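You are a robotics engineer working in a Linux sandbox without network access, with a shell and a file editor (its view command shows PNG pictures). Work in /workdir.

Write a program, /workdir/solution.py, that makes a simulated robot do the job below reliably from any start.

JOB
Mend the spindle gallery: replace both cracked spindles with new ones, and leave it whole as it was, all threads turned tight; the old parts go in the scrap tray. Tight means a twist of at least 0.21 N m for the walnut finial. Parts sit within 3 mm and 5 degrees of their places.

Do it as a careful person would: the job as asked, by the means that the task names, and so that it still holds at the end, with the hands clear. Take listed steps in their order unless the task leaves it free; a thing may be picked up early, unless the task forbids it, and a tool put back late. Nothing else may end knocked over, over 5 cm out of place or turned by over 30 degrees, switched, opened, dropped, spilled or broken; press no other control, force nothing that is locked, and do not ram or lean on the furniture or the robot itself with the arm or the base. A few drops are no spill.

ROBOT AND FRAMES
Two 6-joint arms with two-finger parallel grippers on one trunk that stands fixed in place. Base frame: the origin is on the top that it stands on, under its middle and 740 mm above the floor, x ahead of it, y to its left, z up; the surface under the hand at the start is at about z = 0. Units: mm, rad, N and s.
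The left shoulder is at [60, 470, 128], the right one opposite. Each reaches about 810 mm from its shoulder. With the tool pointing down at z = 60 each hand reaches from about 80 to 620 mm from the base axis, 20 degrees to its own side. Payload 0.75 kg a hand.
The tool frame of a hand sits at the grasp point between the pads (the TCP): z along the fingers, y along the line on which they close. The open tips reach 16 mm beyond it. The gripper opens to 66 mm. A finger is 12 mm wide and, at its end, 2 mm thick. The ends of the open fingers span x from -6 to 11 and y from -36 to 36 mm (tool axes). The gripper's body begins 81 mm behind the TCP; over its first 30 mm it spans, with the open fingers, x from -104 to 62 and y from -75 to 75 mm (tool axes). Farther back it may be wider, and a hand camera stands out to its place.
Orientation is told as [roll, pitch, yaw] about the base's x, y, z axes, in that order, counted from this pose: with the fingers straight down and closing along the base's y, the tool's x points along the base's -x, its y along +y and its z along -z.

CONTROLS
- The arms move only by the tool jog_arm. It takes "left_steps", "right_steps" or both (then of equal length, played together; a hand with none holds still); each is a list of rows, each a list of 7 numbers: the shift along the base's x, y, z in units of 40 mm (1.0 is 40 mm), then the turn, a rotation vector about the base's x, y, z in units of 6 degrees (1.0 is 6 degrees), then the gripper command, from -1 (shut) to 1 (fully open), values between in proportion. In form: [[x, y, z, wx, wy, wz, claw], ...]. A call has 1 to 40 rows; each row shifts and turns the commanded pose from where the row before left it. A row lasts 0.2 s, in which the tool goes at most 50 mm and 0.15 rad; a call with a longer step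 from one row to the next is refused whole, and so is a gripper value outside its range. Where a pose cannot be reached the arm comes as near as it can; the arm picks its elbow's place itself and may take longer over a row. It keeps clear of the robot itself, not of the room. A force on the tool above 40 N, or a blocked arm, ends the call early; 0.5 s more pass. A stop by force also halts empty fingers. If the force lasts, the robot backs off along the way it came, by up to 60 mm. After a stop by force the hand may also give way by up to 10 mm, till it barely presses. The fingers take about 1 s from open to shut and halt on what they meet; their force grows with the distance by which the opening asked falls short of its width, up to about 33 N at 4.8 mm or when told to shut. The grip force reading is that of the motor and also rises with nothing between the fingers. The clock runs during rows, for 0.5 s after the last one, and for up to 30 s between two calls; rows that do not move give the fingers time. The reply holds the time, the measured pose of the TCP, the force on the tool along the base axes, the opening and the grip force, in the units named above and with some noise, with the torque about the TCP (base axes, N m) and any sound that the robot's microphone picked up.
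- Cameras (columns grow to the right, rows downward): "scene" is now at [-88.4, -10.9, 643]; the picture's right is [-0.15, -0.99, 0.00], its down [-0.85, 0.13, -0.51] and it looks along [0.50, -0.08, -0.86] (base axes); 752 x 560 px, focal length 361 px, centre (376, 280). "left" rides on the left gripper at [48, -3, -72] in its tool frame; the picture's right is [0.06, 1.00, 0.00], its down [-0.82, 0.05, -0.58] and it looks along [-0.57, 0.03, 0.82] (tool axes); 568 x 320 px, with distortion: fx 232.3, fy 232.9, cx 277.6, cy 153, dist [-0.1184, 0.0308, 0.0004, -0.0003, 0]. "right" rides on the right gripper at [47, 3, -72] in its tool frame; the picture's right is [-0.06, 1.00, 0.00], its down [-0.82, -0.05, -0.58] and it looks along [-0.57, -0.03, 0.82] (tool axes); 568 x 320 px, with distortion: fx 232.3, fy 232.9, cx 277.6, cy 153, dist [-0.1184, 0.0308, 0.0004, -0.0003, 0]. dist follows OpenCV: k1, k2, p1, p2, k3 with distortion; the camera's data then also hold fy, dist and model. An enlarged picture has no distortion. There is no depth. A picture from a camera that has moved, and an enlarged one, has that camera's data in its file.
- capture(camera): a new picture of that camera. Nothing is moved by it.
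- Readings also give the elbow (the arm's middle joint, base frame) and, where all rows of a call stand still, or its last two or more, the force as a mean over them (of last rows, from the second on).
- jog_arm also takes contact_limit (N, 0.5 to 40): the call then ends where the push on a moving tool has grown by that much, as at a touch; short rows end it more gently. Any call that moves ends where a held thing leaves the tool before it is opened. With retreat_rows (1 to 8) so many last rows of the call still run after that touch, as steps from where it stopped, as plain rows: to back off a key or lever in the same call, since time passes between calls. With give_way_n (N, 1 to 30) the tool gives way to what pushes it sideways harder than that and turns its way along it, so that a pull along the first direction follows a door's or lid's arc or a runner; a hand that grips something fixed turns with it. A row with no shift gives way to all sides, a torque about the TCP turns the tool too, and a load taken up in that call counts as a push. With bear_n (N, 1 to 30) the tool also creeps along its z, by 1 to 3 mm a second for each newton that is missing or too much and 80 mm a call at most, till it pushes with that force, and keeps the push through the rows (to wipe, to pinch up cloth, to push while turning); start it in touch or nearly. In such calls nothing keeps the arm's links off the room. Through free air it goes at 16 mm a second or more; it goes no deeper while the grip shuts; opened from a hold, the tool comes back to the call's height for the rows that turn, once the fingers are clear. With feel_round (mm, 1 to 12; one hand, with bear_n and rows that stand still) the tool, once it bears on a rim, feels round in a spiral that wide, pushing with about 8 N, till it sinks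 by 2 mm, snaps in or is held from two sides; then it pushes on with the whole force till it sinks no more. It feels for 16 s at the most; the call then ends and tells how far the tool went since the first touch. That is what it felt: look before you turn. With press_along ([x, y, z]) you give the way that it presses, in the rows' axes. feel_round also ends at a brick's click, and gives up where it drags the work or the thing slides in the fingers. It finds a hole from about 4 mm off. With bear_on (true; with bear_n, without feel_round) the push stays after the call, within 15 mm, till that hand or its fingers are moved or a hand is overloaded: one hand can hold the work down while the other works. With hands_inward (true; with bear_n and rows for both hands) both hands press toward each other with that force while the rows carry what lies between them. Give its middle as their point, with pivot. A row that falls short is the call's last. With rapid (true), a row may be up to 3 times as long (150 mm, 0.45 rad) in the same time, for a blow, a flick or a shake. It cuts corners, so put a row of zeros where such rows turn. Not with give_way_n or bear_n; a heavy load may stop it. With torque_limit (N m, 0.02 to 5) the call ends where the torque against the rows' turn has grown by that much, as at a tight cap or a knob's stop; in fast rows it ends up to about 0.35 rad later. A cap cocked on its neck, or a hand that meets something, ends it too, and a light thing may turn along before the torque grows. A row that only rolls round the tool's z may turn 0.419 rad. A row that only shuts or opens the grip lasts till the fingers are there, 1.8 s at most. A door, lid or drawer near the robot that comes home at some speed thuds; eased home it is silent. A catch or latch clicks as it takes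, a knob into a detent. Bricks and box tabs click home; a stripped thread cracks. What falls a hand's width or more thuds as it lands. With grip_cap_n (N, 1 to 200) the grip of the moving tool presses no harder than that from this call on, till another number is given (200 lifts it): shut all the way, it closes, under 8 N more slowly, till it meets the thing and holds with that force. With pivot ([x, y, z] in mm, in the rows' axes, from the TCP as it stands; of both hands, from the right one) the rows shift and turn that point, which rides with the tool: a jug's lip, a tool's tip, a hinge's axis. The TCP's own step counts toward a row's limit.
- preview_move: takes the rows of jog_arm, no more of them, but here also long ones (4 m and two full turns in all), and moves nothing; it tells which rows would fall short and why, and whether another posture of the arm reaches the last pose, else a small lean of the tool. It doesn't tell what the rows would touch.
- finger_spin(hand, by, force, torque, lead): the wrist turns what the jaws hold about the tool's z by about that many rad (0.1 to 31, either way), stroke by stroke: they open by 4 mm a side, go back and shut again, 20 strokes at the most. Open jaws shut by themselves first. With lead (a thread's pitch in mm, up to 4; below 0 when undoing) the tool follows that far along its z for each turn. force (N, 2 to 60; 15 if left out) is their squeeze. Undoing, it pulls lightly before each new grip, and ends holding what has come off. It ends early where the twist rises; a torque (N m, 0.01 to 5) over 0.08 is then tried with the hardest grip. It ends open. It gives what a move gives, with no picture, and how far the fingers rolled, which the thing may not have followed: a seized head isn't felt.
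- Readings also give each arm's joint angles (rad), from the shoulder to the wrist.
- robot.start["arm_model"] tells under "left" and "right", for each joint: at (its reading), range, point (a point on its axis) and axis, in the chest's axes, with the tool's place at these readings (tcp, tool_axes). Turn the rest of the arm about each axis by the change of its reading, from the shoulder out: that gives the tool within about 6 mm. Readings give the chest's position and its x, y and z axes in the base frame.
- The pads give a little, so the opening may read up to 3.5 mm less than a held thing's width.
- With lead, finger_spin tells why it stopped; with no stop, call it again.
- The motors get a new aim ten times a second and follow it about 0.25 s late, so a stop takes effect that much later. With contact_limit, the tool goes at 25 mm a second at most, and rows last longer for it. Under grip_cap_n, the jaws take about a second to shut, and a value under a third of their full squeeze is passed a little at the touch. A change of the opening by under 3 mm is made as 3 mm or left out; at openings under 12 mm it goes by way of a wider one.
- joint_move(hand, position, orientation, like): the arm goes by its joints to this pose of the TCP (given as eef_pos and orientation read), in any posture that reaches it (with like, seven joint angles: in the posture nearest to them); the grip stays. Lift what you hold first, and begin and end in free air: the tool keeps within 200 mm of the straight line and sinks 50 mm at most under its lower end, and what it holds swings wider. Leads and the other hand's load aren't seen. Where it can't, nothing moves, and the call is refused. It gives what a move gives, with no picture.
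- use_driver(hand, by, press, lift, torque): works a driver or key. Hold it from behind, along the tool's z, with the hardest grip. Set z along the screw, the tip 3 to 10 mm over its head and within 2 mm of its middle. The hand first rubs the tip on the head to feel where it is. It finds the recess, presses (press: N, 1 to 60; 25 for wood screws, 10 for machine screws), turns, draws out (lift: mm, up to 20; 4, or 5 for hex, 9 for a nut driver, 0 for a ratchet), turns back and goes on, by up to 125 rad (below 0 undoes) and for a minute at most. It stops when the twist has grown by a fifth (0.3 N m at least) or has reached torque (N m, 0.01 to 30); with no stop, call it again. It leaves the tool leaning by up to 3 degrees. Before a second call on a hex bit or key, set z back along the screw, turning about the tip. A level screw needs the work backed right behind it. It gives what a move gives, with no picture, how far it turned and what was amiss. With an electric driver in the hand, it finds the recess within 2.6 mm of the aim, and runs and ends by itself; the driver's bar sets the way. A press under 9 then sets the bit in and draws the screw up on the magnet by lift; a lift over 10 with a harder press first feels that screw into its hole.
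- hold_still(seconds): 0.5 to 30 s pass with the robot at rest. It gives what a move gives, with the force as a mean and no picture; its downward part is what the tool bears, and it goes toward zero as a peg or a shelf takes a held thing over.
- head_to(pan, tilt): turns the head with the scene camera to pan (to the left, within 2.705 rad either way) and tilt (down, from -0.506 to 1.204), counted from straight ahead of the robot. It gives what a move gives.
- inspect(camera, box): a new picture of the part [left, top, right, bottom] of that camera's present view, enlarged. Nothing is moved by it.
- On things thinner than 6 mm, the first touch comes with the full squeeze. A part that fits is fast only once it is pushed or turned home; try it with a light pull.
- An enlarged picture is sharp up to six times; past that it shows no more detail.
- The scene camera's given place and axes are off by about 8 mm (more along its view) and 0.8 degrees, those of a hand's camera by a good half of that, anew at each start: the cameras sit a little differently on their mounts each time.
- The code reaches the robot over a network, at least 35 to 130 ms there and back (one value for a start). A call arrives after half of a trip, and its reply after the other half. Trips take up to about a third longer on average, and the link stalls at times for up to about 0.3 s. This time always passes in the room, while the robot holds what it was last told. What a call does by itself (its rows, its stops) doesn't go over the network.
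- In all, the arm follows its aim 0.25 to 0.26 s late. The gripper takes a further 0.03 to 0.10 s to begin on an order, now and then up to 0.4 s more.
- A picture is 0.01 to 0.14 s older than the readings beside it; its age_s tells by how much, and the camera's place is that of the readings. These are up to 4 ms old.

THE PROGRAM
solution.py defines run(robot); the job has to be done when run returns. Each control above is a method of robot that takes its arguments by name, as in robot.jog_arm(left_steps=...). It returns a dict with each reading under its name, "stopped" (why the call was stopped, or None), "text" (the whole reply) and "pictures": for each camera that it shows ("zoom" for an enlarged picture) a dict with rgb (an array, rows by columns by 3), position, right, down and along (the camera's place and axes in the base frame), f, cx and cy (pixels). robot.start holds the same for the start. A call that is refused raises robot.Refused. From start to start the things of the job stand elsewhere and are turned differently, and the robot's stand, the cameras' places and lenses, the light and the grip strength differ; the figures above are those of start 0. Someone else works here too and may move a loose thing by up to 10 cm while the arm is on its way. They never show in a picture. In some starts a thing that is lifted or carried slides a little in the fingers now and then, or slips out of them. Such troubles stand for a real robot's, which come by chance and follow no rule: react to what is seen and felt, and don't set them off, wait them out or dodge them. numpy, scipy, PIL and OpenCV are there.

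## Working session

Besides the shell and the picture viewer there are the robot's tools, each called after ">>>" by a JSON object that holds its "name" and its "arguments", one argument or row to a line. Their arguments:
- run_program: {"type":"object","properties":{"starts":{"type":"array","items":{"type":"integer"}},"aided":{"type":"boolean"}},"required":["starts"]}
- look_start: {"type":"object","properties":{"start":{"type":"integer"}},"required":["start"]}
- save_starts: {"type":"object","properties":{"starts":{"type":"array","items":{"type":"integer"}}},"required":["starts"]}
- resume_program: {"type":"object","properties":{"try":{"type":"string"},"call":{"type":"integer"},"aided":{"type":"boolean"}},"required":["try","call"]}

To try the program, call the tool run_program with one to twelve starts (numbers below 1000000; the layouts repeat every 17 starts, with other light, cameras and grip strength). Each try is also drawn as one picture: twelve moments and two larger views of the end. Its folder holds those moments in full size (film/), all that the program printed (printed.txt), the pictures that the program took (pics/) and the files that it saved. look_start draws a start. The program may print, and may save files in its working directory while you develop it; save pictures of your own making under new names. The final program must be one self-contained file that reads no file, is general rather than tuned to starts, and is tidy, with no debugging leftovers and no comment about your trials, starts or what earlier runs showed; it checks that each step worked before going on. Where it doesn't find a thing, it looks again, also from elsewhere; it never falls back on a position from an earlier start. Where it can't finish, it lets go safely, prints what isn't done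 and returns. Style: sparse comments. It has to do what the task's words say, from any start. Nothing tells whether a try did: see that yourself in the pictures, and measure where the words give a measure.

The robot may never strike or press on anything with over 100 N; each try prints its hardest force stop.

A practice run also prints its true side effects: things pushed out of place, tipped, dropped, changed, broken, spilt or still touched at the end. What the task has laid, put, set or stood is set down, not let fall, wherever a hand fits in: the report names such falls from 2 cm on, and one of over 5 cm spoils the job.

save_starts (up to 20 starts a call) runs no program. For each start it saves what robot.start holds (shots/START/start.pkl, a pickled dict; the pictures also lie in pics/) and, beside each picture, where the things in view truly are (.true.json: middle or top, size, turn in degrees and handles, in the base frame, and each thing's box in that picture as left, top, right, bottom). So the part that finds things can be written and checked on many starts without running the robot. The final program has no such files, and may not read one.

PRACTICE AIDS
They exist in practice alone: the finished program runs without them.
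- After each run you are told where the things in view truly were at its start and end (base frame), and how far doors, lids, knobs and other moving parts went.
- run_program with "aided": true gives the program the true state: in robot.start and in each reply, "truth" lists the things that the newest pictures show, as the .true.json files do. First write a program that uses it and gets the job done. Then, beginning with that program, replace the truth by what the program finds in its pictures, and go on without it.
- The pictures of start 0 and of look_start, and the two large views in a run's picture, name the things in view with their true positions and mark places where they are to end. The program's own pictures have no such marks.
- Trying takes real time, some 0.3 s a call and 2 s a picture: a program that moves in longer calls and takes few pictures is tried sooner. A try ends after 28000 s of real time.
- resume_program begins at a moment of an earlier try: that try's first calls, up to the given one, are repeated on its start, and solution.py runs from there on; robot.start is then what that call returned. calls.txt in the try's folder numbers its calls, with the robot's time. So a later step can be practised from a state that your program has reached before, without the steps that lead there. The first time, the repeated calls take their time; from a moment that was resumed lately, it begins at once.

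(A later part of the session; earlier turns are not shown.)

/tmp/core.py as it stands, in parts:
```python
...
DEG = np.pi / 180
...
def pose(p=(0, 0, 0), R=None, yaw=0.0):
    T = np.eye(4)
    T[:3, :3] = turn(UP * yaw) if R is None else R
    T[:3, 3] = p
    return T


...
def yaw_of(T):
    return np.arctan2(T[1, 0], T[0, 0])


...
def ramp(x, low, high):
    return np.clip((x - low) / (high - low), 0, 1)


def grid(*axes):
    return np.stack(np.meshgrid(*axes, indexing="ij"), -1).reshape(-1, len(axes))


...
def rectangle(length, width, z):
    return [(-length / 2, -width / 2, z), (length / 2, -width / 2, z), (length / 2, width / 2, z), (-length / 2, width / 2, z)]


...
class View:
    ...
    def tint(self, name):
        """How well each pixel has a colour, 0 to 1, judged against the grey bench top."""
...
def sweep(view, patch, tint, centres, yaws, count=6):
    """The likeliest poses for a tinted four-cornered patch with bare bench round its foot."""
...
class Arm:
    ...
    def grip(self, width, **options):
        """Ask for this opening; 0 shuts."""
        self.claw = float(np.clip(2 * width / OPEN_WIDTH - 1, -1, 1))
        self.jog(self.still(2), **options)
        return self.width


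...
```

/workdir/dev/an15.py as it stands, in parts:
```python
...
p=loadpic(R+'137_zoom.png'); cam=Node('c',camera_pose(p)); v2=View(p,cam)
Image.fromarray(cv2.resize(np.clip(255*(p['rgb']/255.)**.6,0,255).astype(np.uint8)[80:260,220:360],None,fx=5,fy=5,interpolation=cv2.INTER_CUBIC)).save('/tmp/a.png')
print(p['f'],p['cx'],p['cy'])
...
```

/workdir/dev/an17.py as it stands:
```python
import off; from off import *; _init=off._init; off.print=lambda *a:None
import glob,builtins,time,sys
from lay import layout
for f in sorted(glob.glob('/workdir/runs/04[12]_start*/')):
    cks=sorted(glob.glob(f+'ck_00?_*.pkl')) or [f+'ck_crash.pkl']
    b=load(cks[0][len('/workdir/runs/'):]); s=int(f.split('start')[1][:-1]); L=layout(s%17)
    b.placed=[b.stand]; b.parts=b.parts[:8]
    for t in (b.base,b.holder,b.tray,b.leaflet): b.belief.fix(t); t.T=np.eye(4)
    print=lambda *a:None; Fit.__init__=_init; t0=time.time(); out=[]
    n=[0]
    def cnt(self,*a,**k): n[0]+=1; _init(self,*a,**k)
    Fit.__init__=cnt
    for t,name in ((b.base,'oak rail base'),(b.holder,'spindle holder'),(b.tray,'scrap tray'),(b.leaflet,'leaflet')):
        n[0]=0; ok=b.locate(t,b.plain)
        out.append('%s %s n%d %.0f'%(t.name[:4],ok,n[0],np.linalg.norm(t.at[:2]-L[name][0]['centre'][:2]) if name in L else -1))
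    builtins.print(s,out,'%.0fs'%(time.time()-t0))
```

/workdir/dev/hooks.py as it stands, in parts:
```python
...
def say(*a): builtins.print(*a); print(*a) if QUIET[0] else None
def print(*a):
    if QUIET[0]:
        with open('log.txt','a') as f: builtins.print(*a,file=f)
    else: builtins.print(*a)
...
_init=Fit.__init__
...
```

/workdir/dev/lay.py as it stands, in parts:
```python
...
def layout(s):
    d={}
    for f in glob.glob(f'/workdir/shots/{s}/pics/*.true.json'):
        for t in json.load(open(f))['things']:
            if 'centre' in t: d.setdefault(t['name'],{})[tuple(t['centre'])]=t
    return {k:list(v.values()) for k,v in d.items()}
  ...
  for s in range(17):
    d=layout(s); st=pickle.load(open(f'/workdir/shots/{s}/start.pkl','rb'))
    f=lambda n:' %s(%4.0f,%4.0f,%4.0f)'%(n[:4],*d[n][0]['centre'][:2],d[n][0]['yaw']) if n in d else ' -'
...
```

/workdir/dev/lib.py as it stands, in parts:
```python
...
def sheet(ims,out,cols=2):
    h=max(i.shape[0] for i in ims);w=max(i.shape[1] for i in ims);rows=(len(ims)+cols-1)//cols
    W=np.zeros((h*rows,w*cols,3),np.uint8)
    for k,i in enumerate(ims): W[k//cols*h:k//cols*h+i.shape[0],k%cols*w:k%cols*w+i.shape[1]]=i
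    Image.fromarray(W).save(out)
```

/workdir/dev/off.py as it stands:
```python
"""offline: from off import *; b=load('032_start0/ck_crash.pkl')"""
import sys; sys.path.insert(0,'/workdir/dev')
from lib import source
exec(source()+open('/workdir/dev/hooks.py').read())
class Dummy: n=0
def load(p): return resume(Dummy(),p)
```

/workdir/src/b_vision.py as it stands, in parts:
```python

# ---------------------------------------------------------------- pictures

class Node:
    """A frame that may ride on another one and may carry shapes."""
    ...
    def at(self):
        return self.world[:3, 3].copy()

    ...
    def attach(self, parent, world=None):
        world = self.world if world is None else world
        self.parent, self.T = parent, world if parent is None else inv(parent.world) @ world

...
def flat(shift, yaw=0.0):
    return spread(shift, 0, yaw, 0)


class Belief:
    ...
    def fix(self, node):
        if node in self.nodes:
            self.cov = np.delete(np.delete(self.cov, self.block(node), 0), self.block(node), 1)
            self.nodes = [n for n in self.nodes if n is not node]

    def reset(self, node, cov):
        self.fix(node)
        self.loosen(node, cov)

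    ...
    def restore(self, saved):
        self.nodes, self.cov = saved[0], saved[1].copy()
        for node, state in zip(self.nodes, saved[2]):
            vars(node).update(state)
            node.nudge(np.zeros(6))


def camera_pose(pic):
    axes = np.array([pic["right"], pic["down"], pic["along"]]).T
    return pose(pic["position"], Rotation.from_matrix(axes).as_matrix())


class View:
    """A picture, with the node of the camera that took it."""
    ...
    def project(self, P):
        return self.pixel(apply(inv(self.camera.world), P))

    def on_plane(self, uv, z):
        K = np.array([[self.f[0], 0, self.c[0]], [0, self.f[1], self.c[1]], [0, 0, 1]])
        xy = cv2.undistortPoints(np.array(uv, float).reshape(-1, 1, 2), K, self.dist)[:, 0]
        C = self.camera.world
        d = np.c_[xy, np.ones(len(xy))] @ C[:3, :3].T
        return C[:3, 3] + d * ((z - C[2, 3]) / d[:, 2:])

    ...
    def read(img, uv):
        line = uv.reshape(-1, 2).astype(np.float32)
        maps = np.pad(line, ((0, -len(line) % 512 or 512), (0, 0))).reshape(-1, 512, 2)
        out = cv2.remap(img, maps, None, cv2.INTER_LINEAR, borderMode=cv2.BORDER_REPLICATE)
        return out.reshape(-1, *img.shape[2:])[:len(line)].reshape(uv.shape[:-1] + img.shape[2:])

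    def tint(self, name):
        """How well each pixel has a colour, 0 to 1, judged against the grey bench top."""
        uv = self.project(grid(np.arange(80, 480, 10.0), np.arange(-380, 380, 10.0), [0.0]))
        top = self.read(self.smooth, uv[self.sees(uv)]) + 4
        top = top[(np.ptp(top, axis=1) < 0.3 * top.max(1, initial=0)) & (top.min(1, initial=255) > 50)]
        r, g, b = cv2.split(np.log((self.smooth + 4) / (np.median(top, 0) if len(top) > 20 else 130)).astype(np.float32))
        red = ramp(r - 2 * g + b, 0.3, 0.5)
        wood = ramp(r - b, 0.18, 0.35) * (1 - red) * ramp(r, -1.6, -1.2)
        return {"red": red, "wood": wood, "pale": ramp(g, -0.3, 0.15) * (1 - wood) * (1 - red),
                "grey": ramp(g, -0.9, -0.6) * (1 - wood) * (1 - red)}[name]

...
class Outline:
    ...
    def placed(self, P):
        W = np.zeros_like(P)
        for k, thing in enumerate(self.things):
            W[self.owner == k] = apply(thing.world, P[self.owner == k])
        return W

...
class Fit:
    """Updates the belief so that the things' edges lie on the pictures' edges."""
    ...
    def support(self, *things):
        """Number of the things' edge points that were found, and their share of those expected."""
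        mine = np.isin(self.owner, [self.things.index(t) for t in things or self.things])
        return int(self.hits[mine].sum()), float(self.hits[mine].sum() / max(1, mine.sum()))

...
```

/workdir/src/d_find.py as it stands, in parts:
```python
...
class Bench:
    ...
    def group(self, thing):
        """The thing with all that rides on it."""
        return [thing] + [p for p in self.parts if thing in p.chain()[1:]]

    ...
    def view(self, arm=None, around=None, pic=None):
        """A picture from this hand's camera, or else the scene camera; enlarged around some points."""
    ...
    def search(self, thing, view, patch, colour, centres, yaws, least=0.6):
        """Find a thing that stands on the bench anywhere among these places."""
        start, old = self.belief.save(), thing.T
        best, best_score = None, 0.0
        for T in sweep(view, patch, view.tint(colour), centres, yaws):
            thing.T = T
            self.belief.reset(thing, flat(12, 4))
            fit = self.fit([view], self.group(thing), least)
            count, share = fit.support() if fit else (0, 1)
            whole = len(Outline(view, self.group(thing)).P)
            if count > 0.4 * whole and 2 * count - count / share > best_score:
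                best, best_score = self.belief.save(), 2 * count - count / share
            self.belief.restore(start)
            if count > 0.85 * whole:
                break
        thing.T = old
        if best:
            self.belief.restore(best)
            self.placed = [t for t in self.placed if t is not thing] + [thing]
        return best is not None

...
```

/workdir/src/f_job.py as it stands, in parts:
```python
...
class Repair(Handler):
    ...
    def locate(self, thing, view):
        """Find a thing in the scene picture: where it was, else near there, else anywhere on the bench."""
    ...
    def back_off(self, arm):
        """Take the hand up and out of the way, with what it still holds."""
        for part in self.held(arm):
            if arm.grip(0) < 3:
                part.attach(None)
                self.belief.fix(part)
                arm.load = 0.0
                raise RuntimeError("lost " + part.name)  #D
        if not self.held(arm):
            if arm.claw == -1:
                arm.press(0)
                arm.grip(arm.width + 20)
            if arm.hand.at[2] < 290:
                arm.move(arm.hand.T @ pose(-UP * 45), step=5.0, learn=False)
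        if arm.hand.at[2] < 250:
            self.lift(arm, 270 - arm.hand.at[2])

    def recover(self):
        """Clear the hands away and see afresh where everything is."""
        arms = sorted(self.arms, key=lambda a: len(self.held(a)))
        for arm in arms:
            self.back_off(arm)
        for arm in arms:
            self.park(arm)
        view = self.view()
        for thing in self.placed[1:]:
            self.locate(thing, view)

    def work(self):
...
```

```bash
cd /workdir/dev; cat > an16.py <<'E'
from off import *
b=load('042_start1008/ck_crash.pkl')
v=b.plain
centres, yaws = grid(np.arange(60, 600, 5.0), np.arange(-480, 480, 5.0), [0.0]), np.arange(-180, 0, 4) * DEG
for T in sweep(v,rectangle(300,32,144),v.tint('wood'),centres,yaws,20): print(T[:3,3],yaw_of(T)/DEG)
print(); 
c=centres[np.linalg.norm(centres-[353,62,0],axis=1)<40]
for T in sweep(v,rectangle(300,32,144),v.tint('wood'),c,yaws,3): print(T[:3,3],yaw_of(T)/DEG)
import glob
f=sorted(glob.glob('/workdir/runs/041_start8/ck_00?_*.pkl'))[0]
b=load(f[len('/workdir/runs/'):]); print(b.eye.T, b.base.at,b.holder.at)
E
python3 an16.py; head -30 ../runs/041_start8/log.txt | cut -c1-200; grep -m3 TRUE ../runs/041_start8/log.txt
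```

```text
[ 550. -295.    0.] -92.0
[580. 415.   0.] -76.0
[ 570. -305.    0.] -104.0
[595. 430.   0.] -72.0
[320.  15.   0.] -32.0
[310.  50.   0.] -28.0

[385.  65.   0.] -172.0
[335.  40.   0.] -48.0
[315.  60.   0.] -24.0
[[  1.     0.    -0.   -11.89]
 [ -0.     1.     0.    23.5 ]
 [  0.    -0.     1.   -10.45]
 [  0.     0.     0.     1.  ]] [279.82  30.95   0.  ] [357.41 315.65   0.  ]
  fit 1 ['left '] fingers 116/1.00 z 1.5
  fit 2 ['right'] fingers 118/1.00 z 1.4
  fit 3 ['scene'] finial 23/1.00 gallery 89/0.97 handrai 83/1.00 spindle 167/0.89 z 3.8
  fit 4 ['scene'] holder 142/0.96 z 0.5
  fit 5 ['scene'] scrap t 92/1.00 z 0.5
  fit 6 ['scene'] leaflet 240/1.00 z 1.5
  fit 7 ['scenez'] finial 97/0.94 gallery 341/0.90 handrai 400/1.00 spindle 620/0.95 z 2.3
  fit 8 ['scenez'] holder 357/0.91 z 0.8
   spares [0.95 0.91 0.01 0.   0.02 0.   0.01 0.01]
  fit 9 ['scenez'] holder 335/0.99 spindle 366/0.97 z 0.9
STEP unscrew 7
CHECKPOINT 007_unscrew call 7
  fit 10 ['left '] finial 43/0.98 gallery 59/0.97 handrai 108/0.96 spindle 70/0.81 z 4.5
   agree fini 43/0.98
  fit 11 ['left '] finial 70/1.00 gallery 64/1.00 handrai 88/0.91 spindle 30/0.88 z 2.1
   agree fini 70/1.00
  fit 12 ['left '] finial 86/0.98 gallery 60/0.83 handrai 96/0.88 spindle 36/0.82 z 0.6
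   agree fini 86/0.98
   miss [ 2.01 -1.18  2.15] [0.67 0.56 1.45]
  fit 13 ['left '] finial 86/0.99 gallery 61/0.85 handrai 101/0.88 spindle 43/0.91 z 0.4
   agree fini 86/0.99
   miss [0.61 0.61 1.44] [0.61 0.61 1.44]
  fit 14 ['left '] finial 86/0.99 gallery 61/0.85 handrai 100/0.87 spindle 39/0.83 z 0.3
   agree fini 86/0.99
   miss [0.62 0.6  1.48] [0.32 0.51 1.47]
 #24 jog_arm {'torque_limit': 0.6} [309.5  20.6 168.4] F[-6.7 13.1  3.8] M[-0.2  -0.24 -0.05] w31.4 g33 t48 | None | []
   stroke 0.19 [291.89  15.45   0.  ] -107.5 [-0.2  -0.24 -0.05] -0.99
  fit 15 ['left '] finial 88/1.00 gallery 92/0.77 handrai 144/0.94 spindle 199/0.88 z 1.5
   agree fini 88/1.00
   miss [ 2.44 -0.86 -3.67] [ 0.38  0.2  -0.5 ]
    TRUE oak rail base [299.0, 27.0, 77.0] -106.0 0
    TRUE oak handrail [299.0, 27.0, 135.0] -106.0 0
    TRUE oak rail base [299.0, 27.0, 77.0] -106.0 0
```

>>> {"name": "save_starts", "arguments": {
  "starts": [2001,2002,2003,2004,2005,2006,2007,2008,2009,2010,2011,2012,2013,2014,2015,2016,2017,2018,2019,2020]
}}

```text
shots/2001: start.pkl, pics/000_scene.true.json, pics/000_right.true.json, pics/000_left.true.json
shots/2002: start.pkl, pics/000_scene.true.json, pics/000_right.true.json, pics/000_left.true.json
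shots/2003: start.pkl, pics/000_scene.true.json, pics/000_right.true.json, pics/000_left.true.json
shots/2004: start.pkl, pics/000_scene.true.json, pics/000_right.true.json, pics/000_left.true.json
shots/2005: start.pkl, pics/000_scene.true.json, pics/000_right.true.json, pics/000_left.true.json
shots/2006: start.pkl, pics/000_scene.true.json, pics/000_right.true.json, pics/000_left.true.json
shots/2007: start.pkl, pics/000_scene.true.json, pics/000_right.true.json, pics/000_left.true.json
shots/2008: start.pkl, pics/000_scene.true.json, pics/000_right.true.json, pics/000_left.true.json
shots/2009: start.pkl, pics/000_scene.true.json, pics/000_right.true.json, pics/000_left.true.json
shots/2010: start.pkl, pics/000_scene.true.json, pics/000_right.true.json, pics/000_left.true.json
shots/2011: start.pkl, pics/000_scene.true.json, pics/000_right.true.json, pics/000_left.true.json
shots/2012: start.pkl, pics/000_scene.true.json, pics/000_right.true.json, pics/000_left.true.json
shots/2013: start.pkl, pics/000_scene.true.json, pics/000_right.true.json, pics/000_left.true.json
shots/2014: start.pkl, pics/000_scene.true.json, pics/000_right.true.json, pics/000_left.true.json
shots/2015: start.pkl, pics/000_scene.true.json, pics/000_right.true.json, pics/000_left.true.json
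shots/2016: start.pkl, pics/000_scene.true.json, pics/000_right.true.json, pics/000_left.true.json
shots/2017: start.pkl, pics/000_scene.true.json, pics/000_right.true.json, pics/000_left.true.json
shots/2018: start.pkl, pics/000_scene.true.json, pics/000_right.true.json, pics/000_left.true.json
shots/2019: start.pkl, pics/000_scene.true.json, pics/000_right.true.json, pics/000_left.true.json
shots/2020: start.pkl, pics/000_scene.true.json, pics/000_right.true.json, pics/000_left.true.json
```

>>> {"name": "save_starts", "arguments": {
  "starts": [2021,2022,2023,2024,2025,2026,2027,2028,2029,2030,2031,2032,2033,2034,2035,2036,2037,2038,2039,2040]
}}

```text
shots/2021: start.pkl, pics/000_scene.true.json, pics/000_right.true.json, pics/000_left.true.json
shots/2022: start.pkl, pics/000_scene.true.json, pics/000_right.true.json, pics/000_left.true.json
shots/2023: start.pkl, pics/000_scene.true.json, pics/000_right.true.json, pics/000_left.true.json
shots/2024: start.pkl, pics/000_scene.true.json, pics/000_right.true.json, pics/000_left.true.json
shots/2025: start.pkl, pics/000_scene.true.json, pics/000_right.true.json, pics/000_left.true.json
shots/2026: start.pkl, pics/000_scene.true.json, pics/000_right.true.json, pics/000_left.true.json
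shots/2027: start.pkl, pics/000_scene.true.json, pics/000_right.true.json, pics/000_left.true.json
shots/2028: start.pkl, pics/000_scene.true.json, pics/000_right.true.json, pics/000_left.true.json
shots/2029: start.pkl, pics/000_scene.true.json, pics/000_right.true.json, pics/000_left.true.json
shots/2030: start.pkl, pics/000_scene.true.json, pics/000_right.true.json, pics/000_left.true.json
shots/2031: start.pkl, pics/000_scene.true.json, pics/000_right.true.json, pics/000_left.true.json
shots/2032: start.pkl, pics/000_scene.true.json, pics/000_right.true.json, pics/000_left.true.json
shots/2033: start.pkl, pics/000_scene.true.json, pics/000_right.true.json, pics/000_left.true.json
shots/2034: start.pkl, pics/000_scene.true.json, pics/000_right.true.json, pics/000_left.true.json
shots/2035: start.pkl, pics/000_scene.true.json, pics/000_right.true.json, pics/000_left.true.json
shots/2036: start.pkl, pics/000_scene.true.json, pics/000_right.true.json, pics/000_left.true.json
shots/2037: start.pkl, pics/000_scene.true.json, pics/000_right.true.json, pics/000_left.true.json
shots/2038: start.pkl, pics/000_scene.true.json, pics/000_right.true.json, pics/000_left.true.json
shots/2039: start.pkl, pics/000_scene.true.json, pics/000_right.true.json, pics/000_left.true.json
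shots/2040: start.pkl, pics/000_scene.true.json, pics/000_right.true.json, pics/000_left.true.json
```

```bash
cd /workdir; python3 - <<'E'
def sub(f,a,b,n=1):
    s=open(f).read(); assert s.count(a)>=1,(f,a); open(f,'w').write(s.replace(a,b) if n==0 else s.replace(a,b,n))
V,F,H,J='src/b_vision.py','src/d_find.py','src/e_hand.py','src/f_job.py'
sub(V,"wood = ramp(r - b, 0.18, 0.35) * (1 - red)","wood = ramp(np.maximum(r - b, 1.8 * (g - b)), 0.18, 0.35) * (1 - red)")
E
cat > dev/an18.py <<'E'
import off; from off import *
from lib import sheet
import pickle,json,glob
ims=[]
for s in range(2001,2041):
    st=pickle.load(open(f'/workdir/shots/{s}/start.pkl','rb')); p=st['pictures']['scene']
    v=View(p,Node('c',camera_pose(p))); w=v.tint('wood'); r=v.tint('red'); g=v.tint('grey')
    im=np.hstack([v.rgb[100:400,180:600],(255*np.dstack([np.maximum(w,r),w,w*.0+g*.4])).astype(np.uint8)[100:400,180:600]])
    im=cv2.resize(im,None,fx=.45,fy=.45,interpolation=cv2.INTER_AREA); cv2.putText(im,str(s),(3,12),0,.4,(0,255,0),1); ims.append(im)
sheet(ims,'/tmp/a.png',4)
E
cd dev; python3 an18.py
```

```text
(no output)
```

View /tmp/a.png

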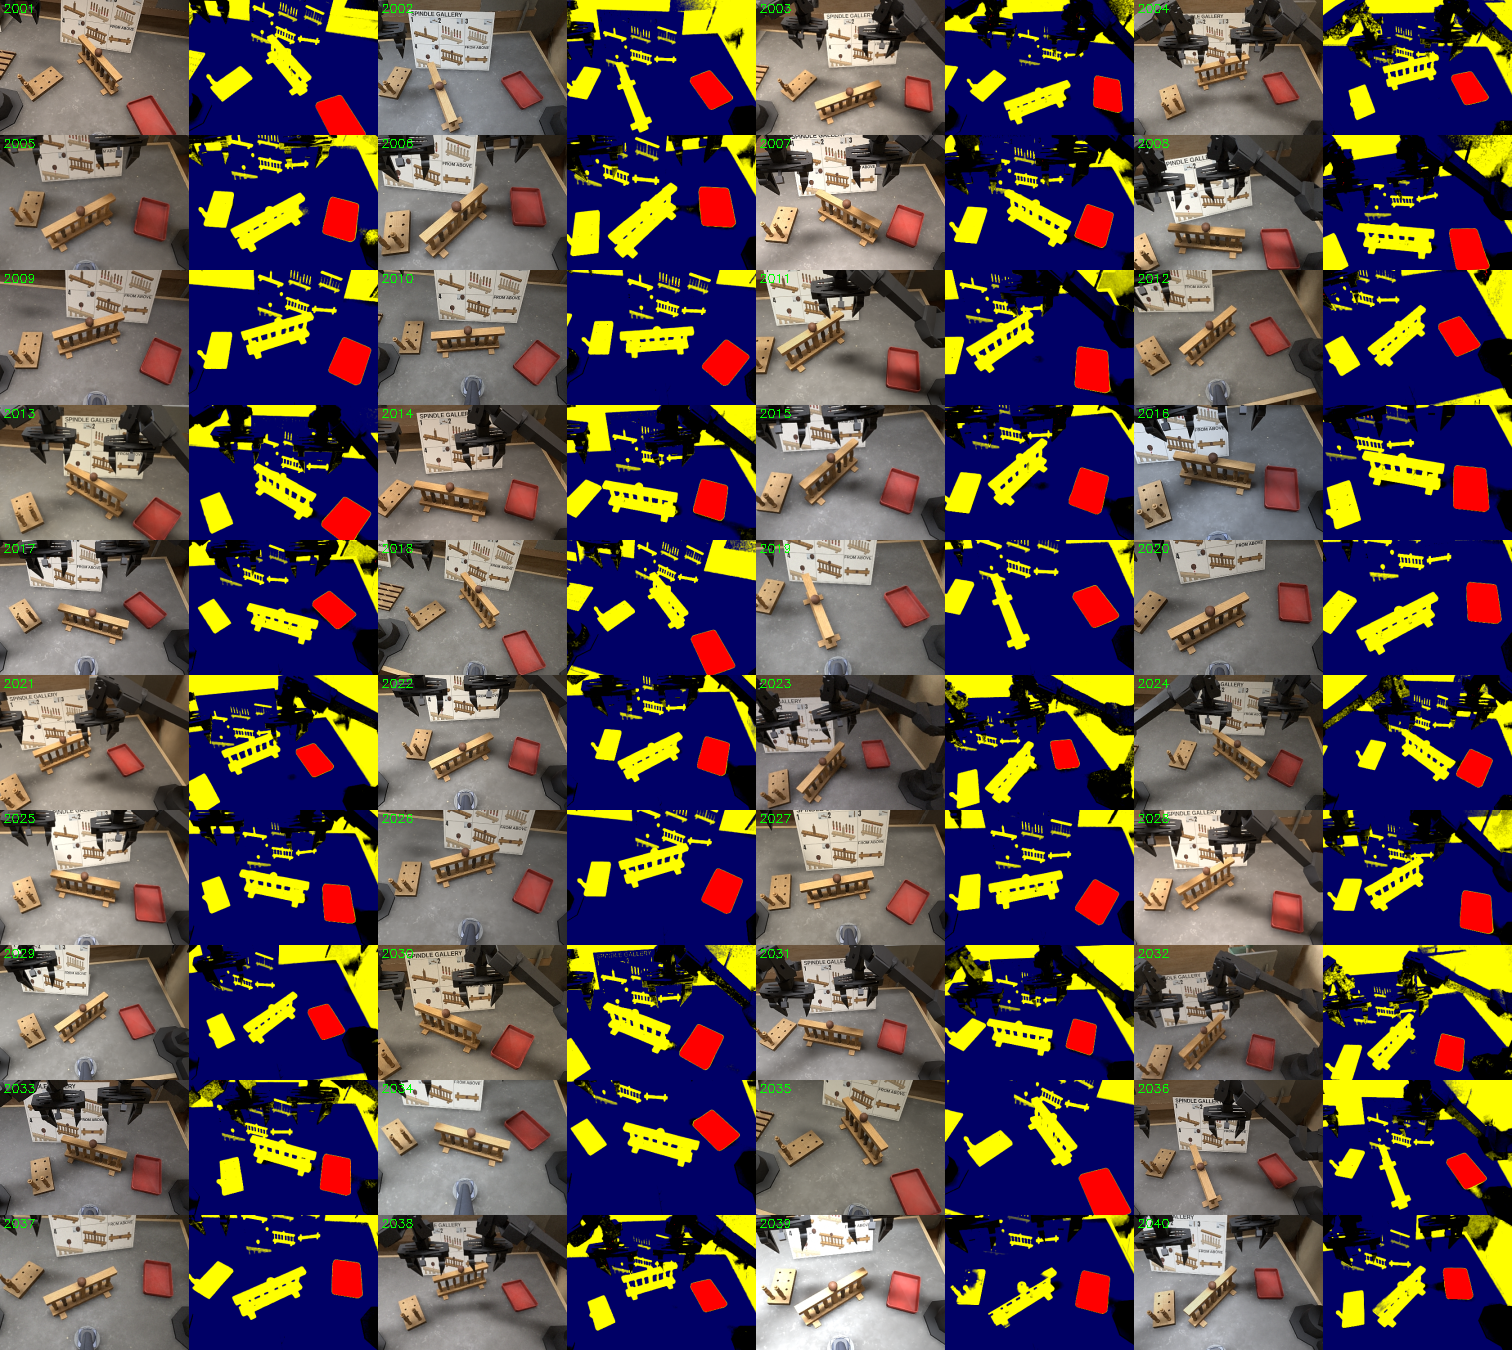

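```bash
cd /workdir/dev; python3 - <<'E'
from lib import *
ims=[np.array(Image.open(f'/workdir/shots/2039/pics/000_{c}.png').convert('RGB')) for c in ('scene','left','right')]
a=cv2.resize(ims[0][170:390,190:490],None,fx=2.5,fy=2.5,interpolation=cv2.INTER_CUBIC)
sheet([a,np.vstack(ims[1:])],'/tmp/a.png')
E
```

```text
(no output)
```

View /tmp/a.png

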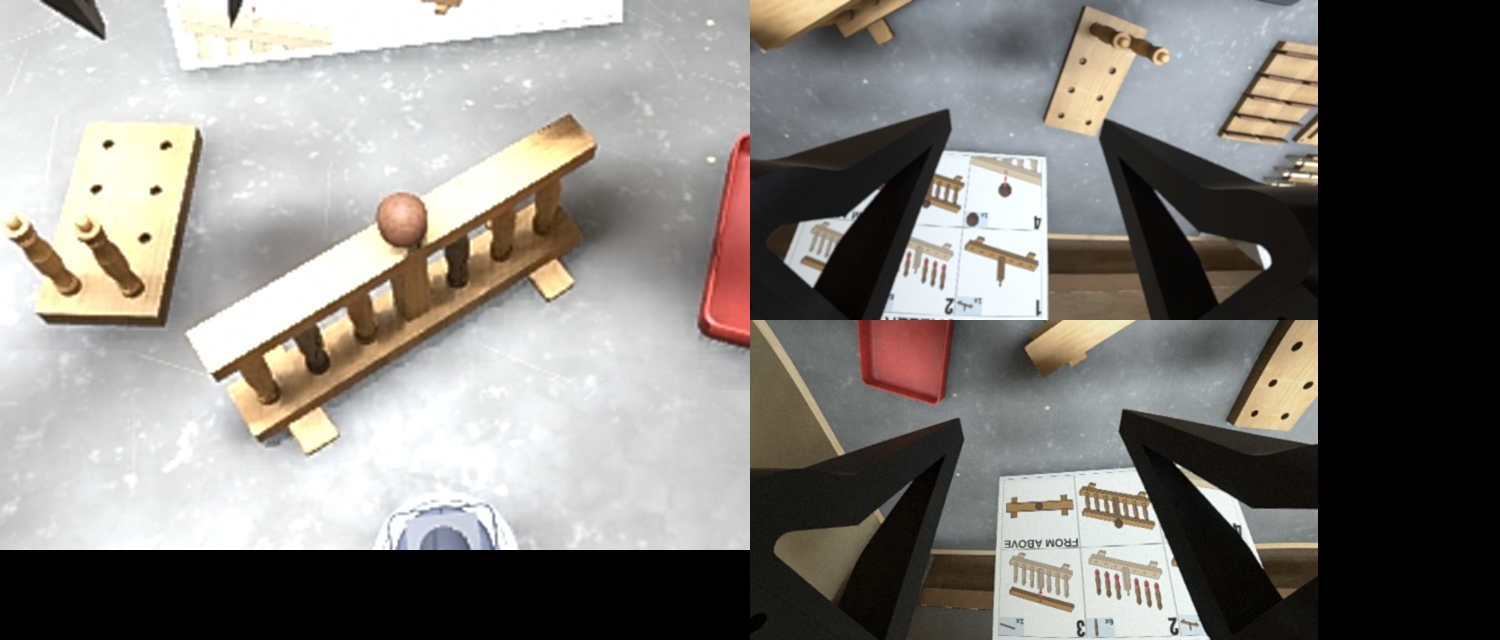

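```bash
cd /workdir; python3 - <<'E'
def sub(f,a,b,n=1):
    s=open(f).read(); assert s.count(a)>=1,(f,a); open(f,'w').write(s.replace(a,b) if n==0 else s.replace(a,b,n))
V,F,H,J='src/b_vision.py','src/d_find.py','src/e_hand.py','src/f_job.py'
sub(V,'''        return {"red": red, "wood": wood, "pale": ramp(g, -0.3, 0.15) * (1 - wood) * (1 - red),
                "grey": ramp(g, -0.9, -0.6) * (1 - wood) * (1 - red)}[name]''',
'''        glare, plain = ramp(self.smooth[..., :2].min(2), 243, 251), (1 - wood) * (1 - red)
        return {"red": red, "wood": np.maximum(wood, 0.6 * glare), "pale": ramp(g, -0.3, 0.15) * plain,
                "grey": ramp(g, -0.9, -0.6) * plain}[name]''')
sub(F,'''            thing.T = T
            self.belief.reset(thing, flat(12, 4))
            fit = self.fit([view], self.group(thing), least)
            count, share = fit.support() if fit else (0, 1)
''','''            thing.T = T
            self.belief.reset(thing, flat(12, 4))
            fit = self.fit([view], self.group(thing), least)
            if fit:  # again from the place found, so that a poor first guess does not bend the camera's pose
                uv, height = view.project(thing.at), thing.at[2]
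                T = thing.T
                self.belief.restore(start)
                thing.T = pose(view.on_plane(uv, height)[0], T[:3, :3])
                self.belief.reset(thing, flat(12, 4))
                fit = self.fit([view], self.group(thing), least)
            count, share = fit.support() if fit else (0, 1)
''')
E
cat > dev/an19.py <<'E'
import off; from off import *; _init=off._init; off.print=lambda *a:None
import glob,builtins,time,sys,pickle
from lay import layout
class R: pass
n=[0]
def cnt(self,*a,**k): n[0]+=1; _init(self,*a,**k)
Fit.__init__=cnt
for s in range(2001,2041):
    r=R(); r.start=pickle.load(open(f'/workdir/shots/{s}/start.pkl','rb')); b=Repair(r); L=layout(s); v=b.view(pic=r.start['pictures']['scene']); out=[]
    for t,name in ((b.base,'oak rail base'),(b.holder,'spindle holder'),(b.tray,'scrap tray'),(b.leaflet,'leaflet')):
        n[0]=0; ok=b.locate(t,v)
        out.append('%s n%d %.0f'%(t.name[:4] if ok else 'MISS',n[0],np.linalg.norm(t.at[:2]-L[name][0]['centre'][:2]) if name in L else -1))
    builtins.print(s,*out,b.eye.T[:3,3].round(),sep='|',end='\n' if s%2==0 else '   ')
E
cd dev; python3 an19.py; python3 an17.py | grep -E "^(8|1008|1004|1012) "
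```

```text
2001|gall n2 4|hold n2 5|scra n2 -1|leaf n2 -1|[0. 2. 7.]   2002|gall n2 11|hold n2 11|scra n2 13|leaf n2 15|[-3.  1.  8.]
2003|gall n2 12|hold n2 13|scra n2 10|leaf n9 30|[-1. -3. -8.]   2004|gall n2 15|hold n2 16|scra n2 14|leaf n8 19|[ 2.  3. -7.]
2005|gall n2 3|hold n2 1|scra n2 3|leaf n2 3|[  0.  -5. -14.]   2006|gall n2 15|hold n2 15|scra n2 17|leaf n8 42|[1. 6. 9.]
2007|gall n2 8|hold n2 9|scra n2 9|leaf n10 10|[0. 1. 1.]   2008|gall n2 3|hold n2 0|scra n2 7|leaf n8 115|[ 1. -4. -7.]
2009|gall n2 11|hold n2 11|scra n2 10|leaf n2 -1|[2. 1. 5.]   2010|gall n2 1|hold n2 2|scra n2 1|leaf n2 5|[ 4. -1.  6.]
2011|gall n2 11|hold n2 11|scra n2 14|leaf n10 13|[  1.  -1. -13.]   2012|gall n2 14|hold n2 15|scra n2 13|leaf n2 14|[ 3. -2.  2.]
2013|gall n2 6|hold n2 3|scra n2 7|MISS n6 617|[2. 2. 5.]   2014|gall n2 10|hold n2 13|scra n2 10|leaf n8 133|[0. 1. 4.]
2015|gall n2 13|hold n2 13|scra n2 14|leaf n7 20|[-0. -1.  7.]   2016|gall n2 11|hold n2 12|scra n2 9|leaf n7 9|[  3.  -5. -13.]
2017|gall n2 4|hold n5 4|scra n2 3|leaf n3 10|[ 6. -1. -6.]   2018|gall n2 7|hold n2 11|scra n2 -1|leaf n2 -1|[-0. -3. -2.]
2019|gall n2 8|hold n2 7|scra n2 8|leaf n2 8|[-2. -2.  6.]   2020|gall n2 4|hold n2 4|scra n2 5|leaf n2 6|[-1. -2.  1.]
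2021|gall n2 8|hold n2 9|scra n2 8|leaf n12 10|[-0. -0.  3.]   2022|gall n2 2|hold n2 4|scra n2 5|leaf n4 9|[ 1. -1. -1.]
2023|gall n2 8|hold n2 9|scra n2 8|leaf n7 26|[2. 2. 8.]   2024|gall n2 3|hold n2 2|scra n2 6|leaf n3 2|[ -1.  -4. -12.]
2025|gall n2 3|hold n2 3|scra n2 10|leaf n2 6|[ 0. -1. -4.]   2026|gall n2 4|hold n2 6|scra n2 7|leaf n2 4|[ 2. -1.  2.]
2027|gall n2 15|hold n2 16|scra n2 -1|leaf n2 16|[ 4. -1.  8.]   2028|gall n2 11|hold n2 13|scra n2 11|MISS n6 617|[ 3. -0. -0.]
2029|gall n2 6|hold n2 8|scra n2 7|leaf n5 7|[ 3.  0. -6.]   2030|gall n2 10|hold n2 12|scra n2 10|leaf n8 15|[ 1.  0. -9.]
2031|gall n2 6|hold n2 7|scra n2 7|leaf n6 132|[-1.  5.  7.]   2032|gall n8 3|hold n2 4|scra n2 5|leaf n7 49|[ 1. -0. -5.]
2033|gall n2 8|hold n2 10|scra n2 9|leaf n7 11|[ 3. -2. -2.]   2034|gall n2 4|hold n4 5|scra n2 4|leaf n2 5|[2. 0. 6.]
2035|gall n2 8|hold n2 7|scra n2 -1|leaf n4 -1|[ 0.  2. 13.]   2036|gall n2 10|hold n2 15|scra n2 7|leaf n10 153|[ 0.  2. 10.]
2037|gall n2 5|hold n2 5|scra n2 9|leaf n2 7|[-1.  1. -9.]   2038|gall n2 8|hold n2 8|scra n2 5|MISS n6 635|[ 2.  1. 11.]
2039|gall n2 1|hold n5 4|scra n2 5|leaf n2 3|[ 1. -1.  1.]   2040|gall n2 14|hold n2 14|scra n2 17|leaf n2 28|[ 3.  0. -4.]
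8 ['gall True n2 28', 'hold True n2 28', 'scra True n2 31', 'leaf True n2 30'] 3s
1004 ['gall True n2 15', 'hold True n2 14', 'scra True n2 17', 'leaf True n2 17'] 3s
1008 ['gall True n4 4', 'hold True n2 5', 'scra True n2 7', 'leaf True n2 8'] 3s
1012 ['gall True n3 11', 'hold True n2 13', 'scra True n2 10', 'leaf True n2 15'] 3s
```

```bash
cd /workdir; python3 - <<'E'
def sub(f,a,b,n=1):
    s=open(f).read(); assert s.count(a)>=1,(f,a); open(f,'w').write(s.replace(a,b) if n==0 else s.replace(a,b,n))
V,F,H,J='src/b_vision.py','src/d_find.py','src/e_hand.py','src/f_job.py'
sub(J,'''            if arm.grip(0) < 3:
                part.attach(None)
                self.belief.fix(part)
                arm.load = 0.0
                raise RuntimeError("lost " + part.name)  #D
''','''            if arm.width < 3:
                part.attach(None)
                self.belief.fix(part)
                arm.load = 0.0
                say("LOST", part.name, part.at, arm.hand.at); self.lost = part  #D
''')
sub(J,'''        view = self.view()
        for thing in self.placed[1:]:
''','''        view = self.view()
        if hasattr(self, "lost"): self.view(around=self.lost.at * [1, 1, 0] + grid((-150, 150), (-150, 150), [0.0])); raise RuntimeError("lost")  #D
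        for thing in self.placed[1:]:
''')
E
python3 dev/mk.py dev/hooks.py dev/all.py
```

```text
(no output)
```

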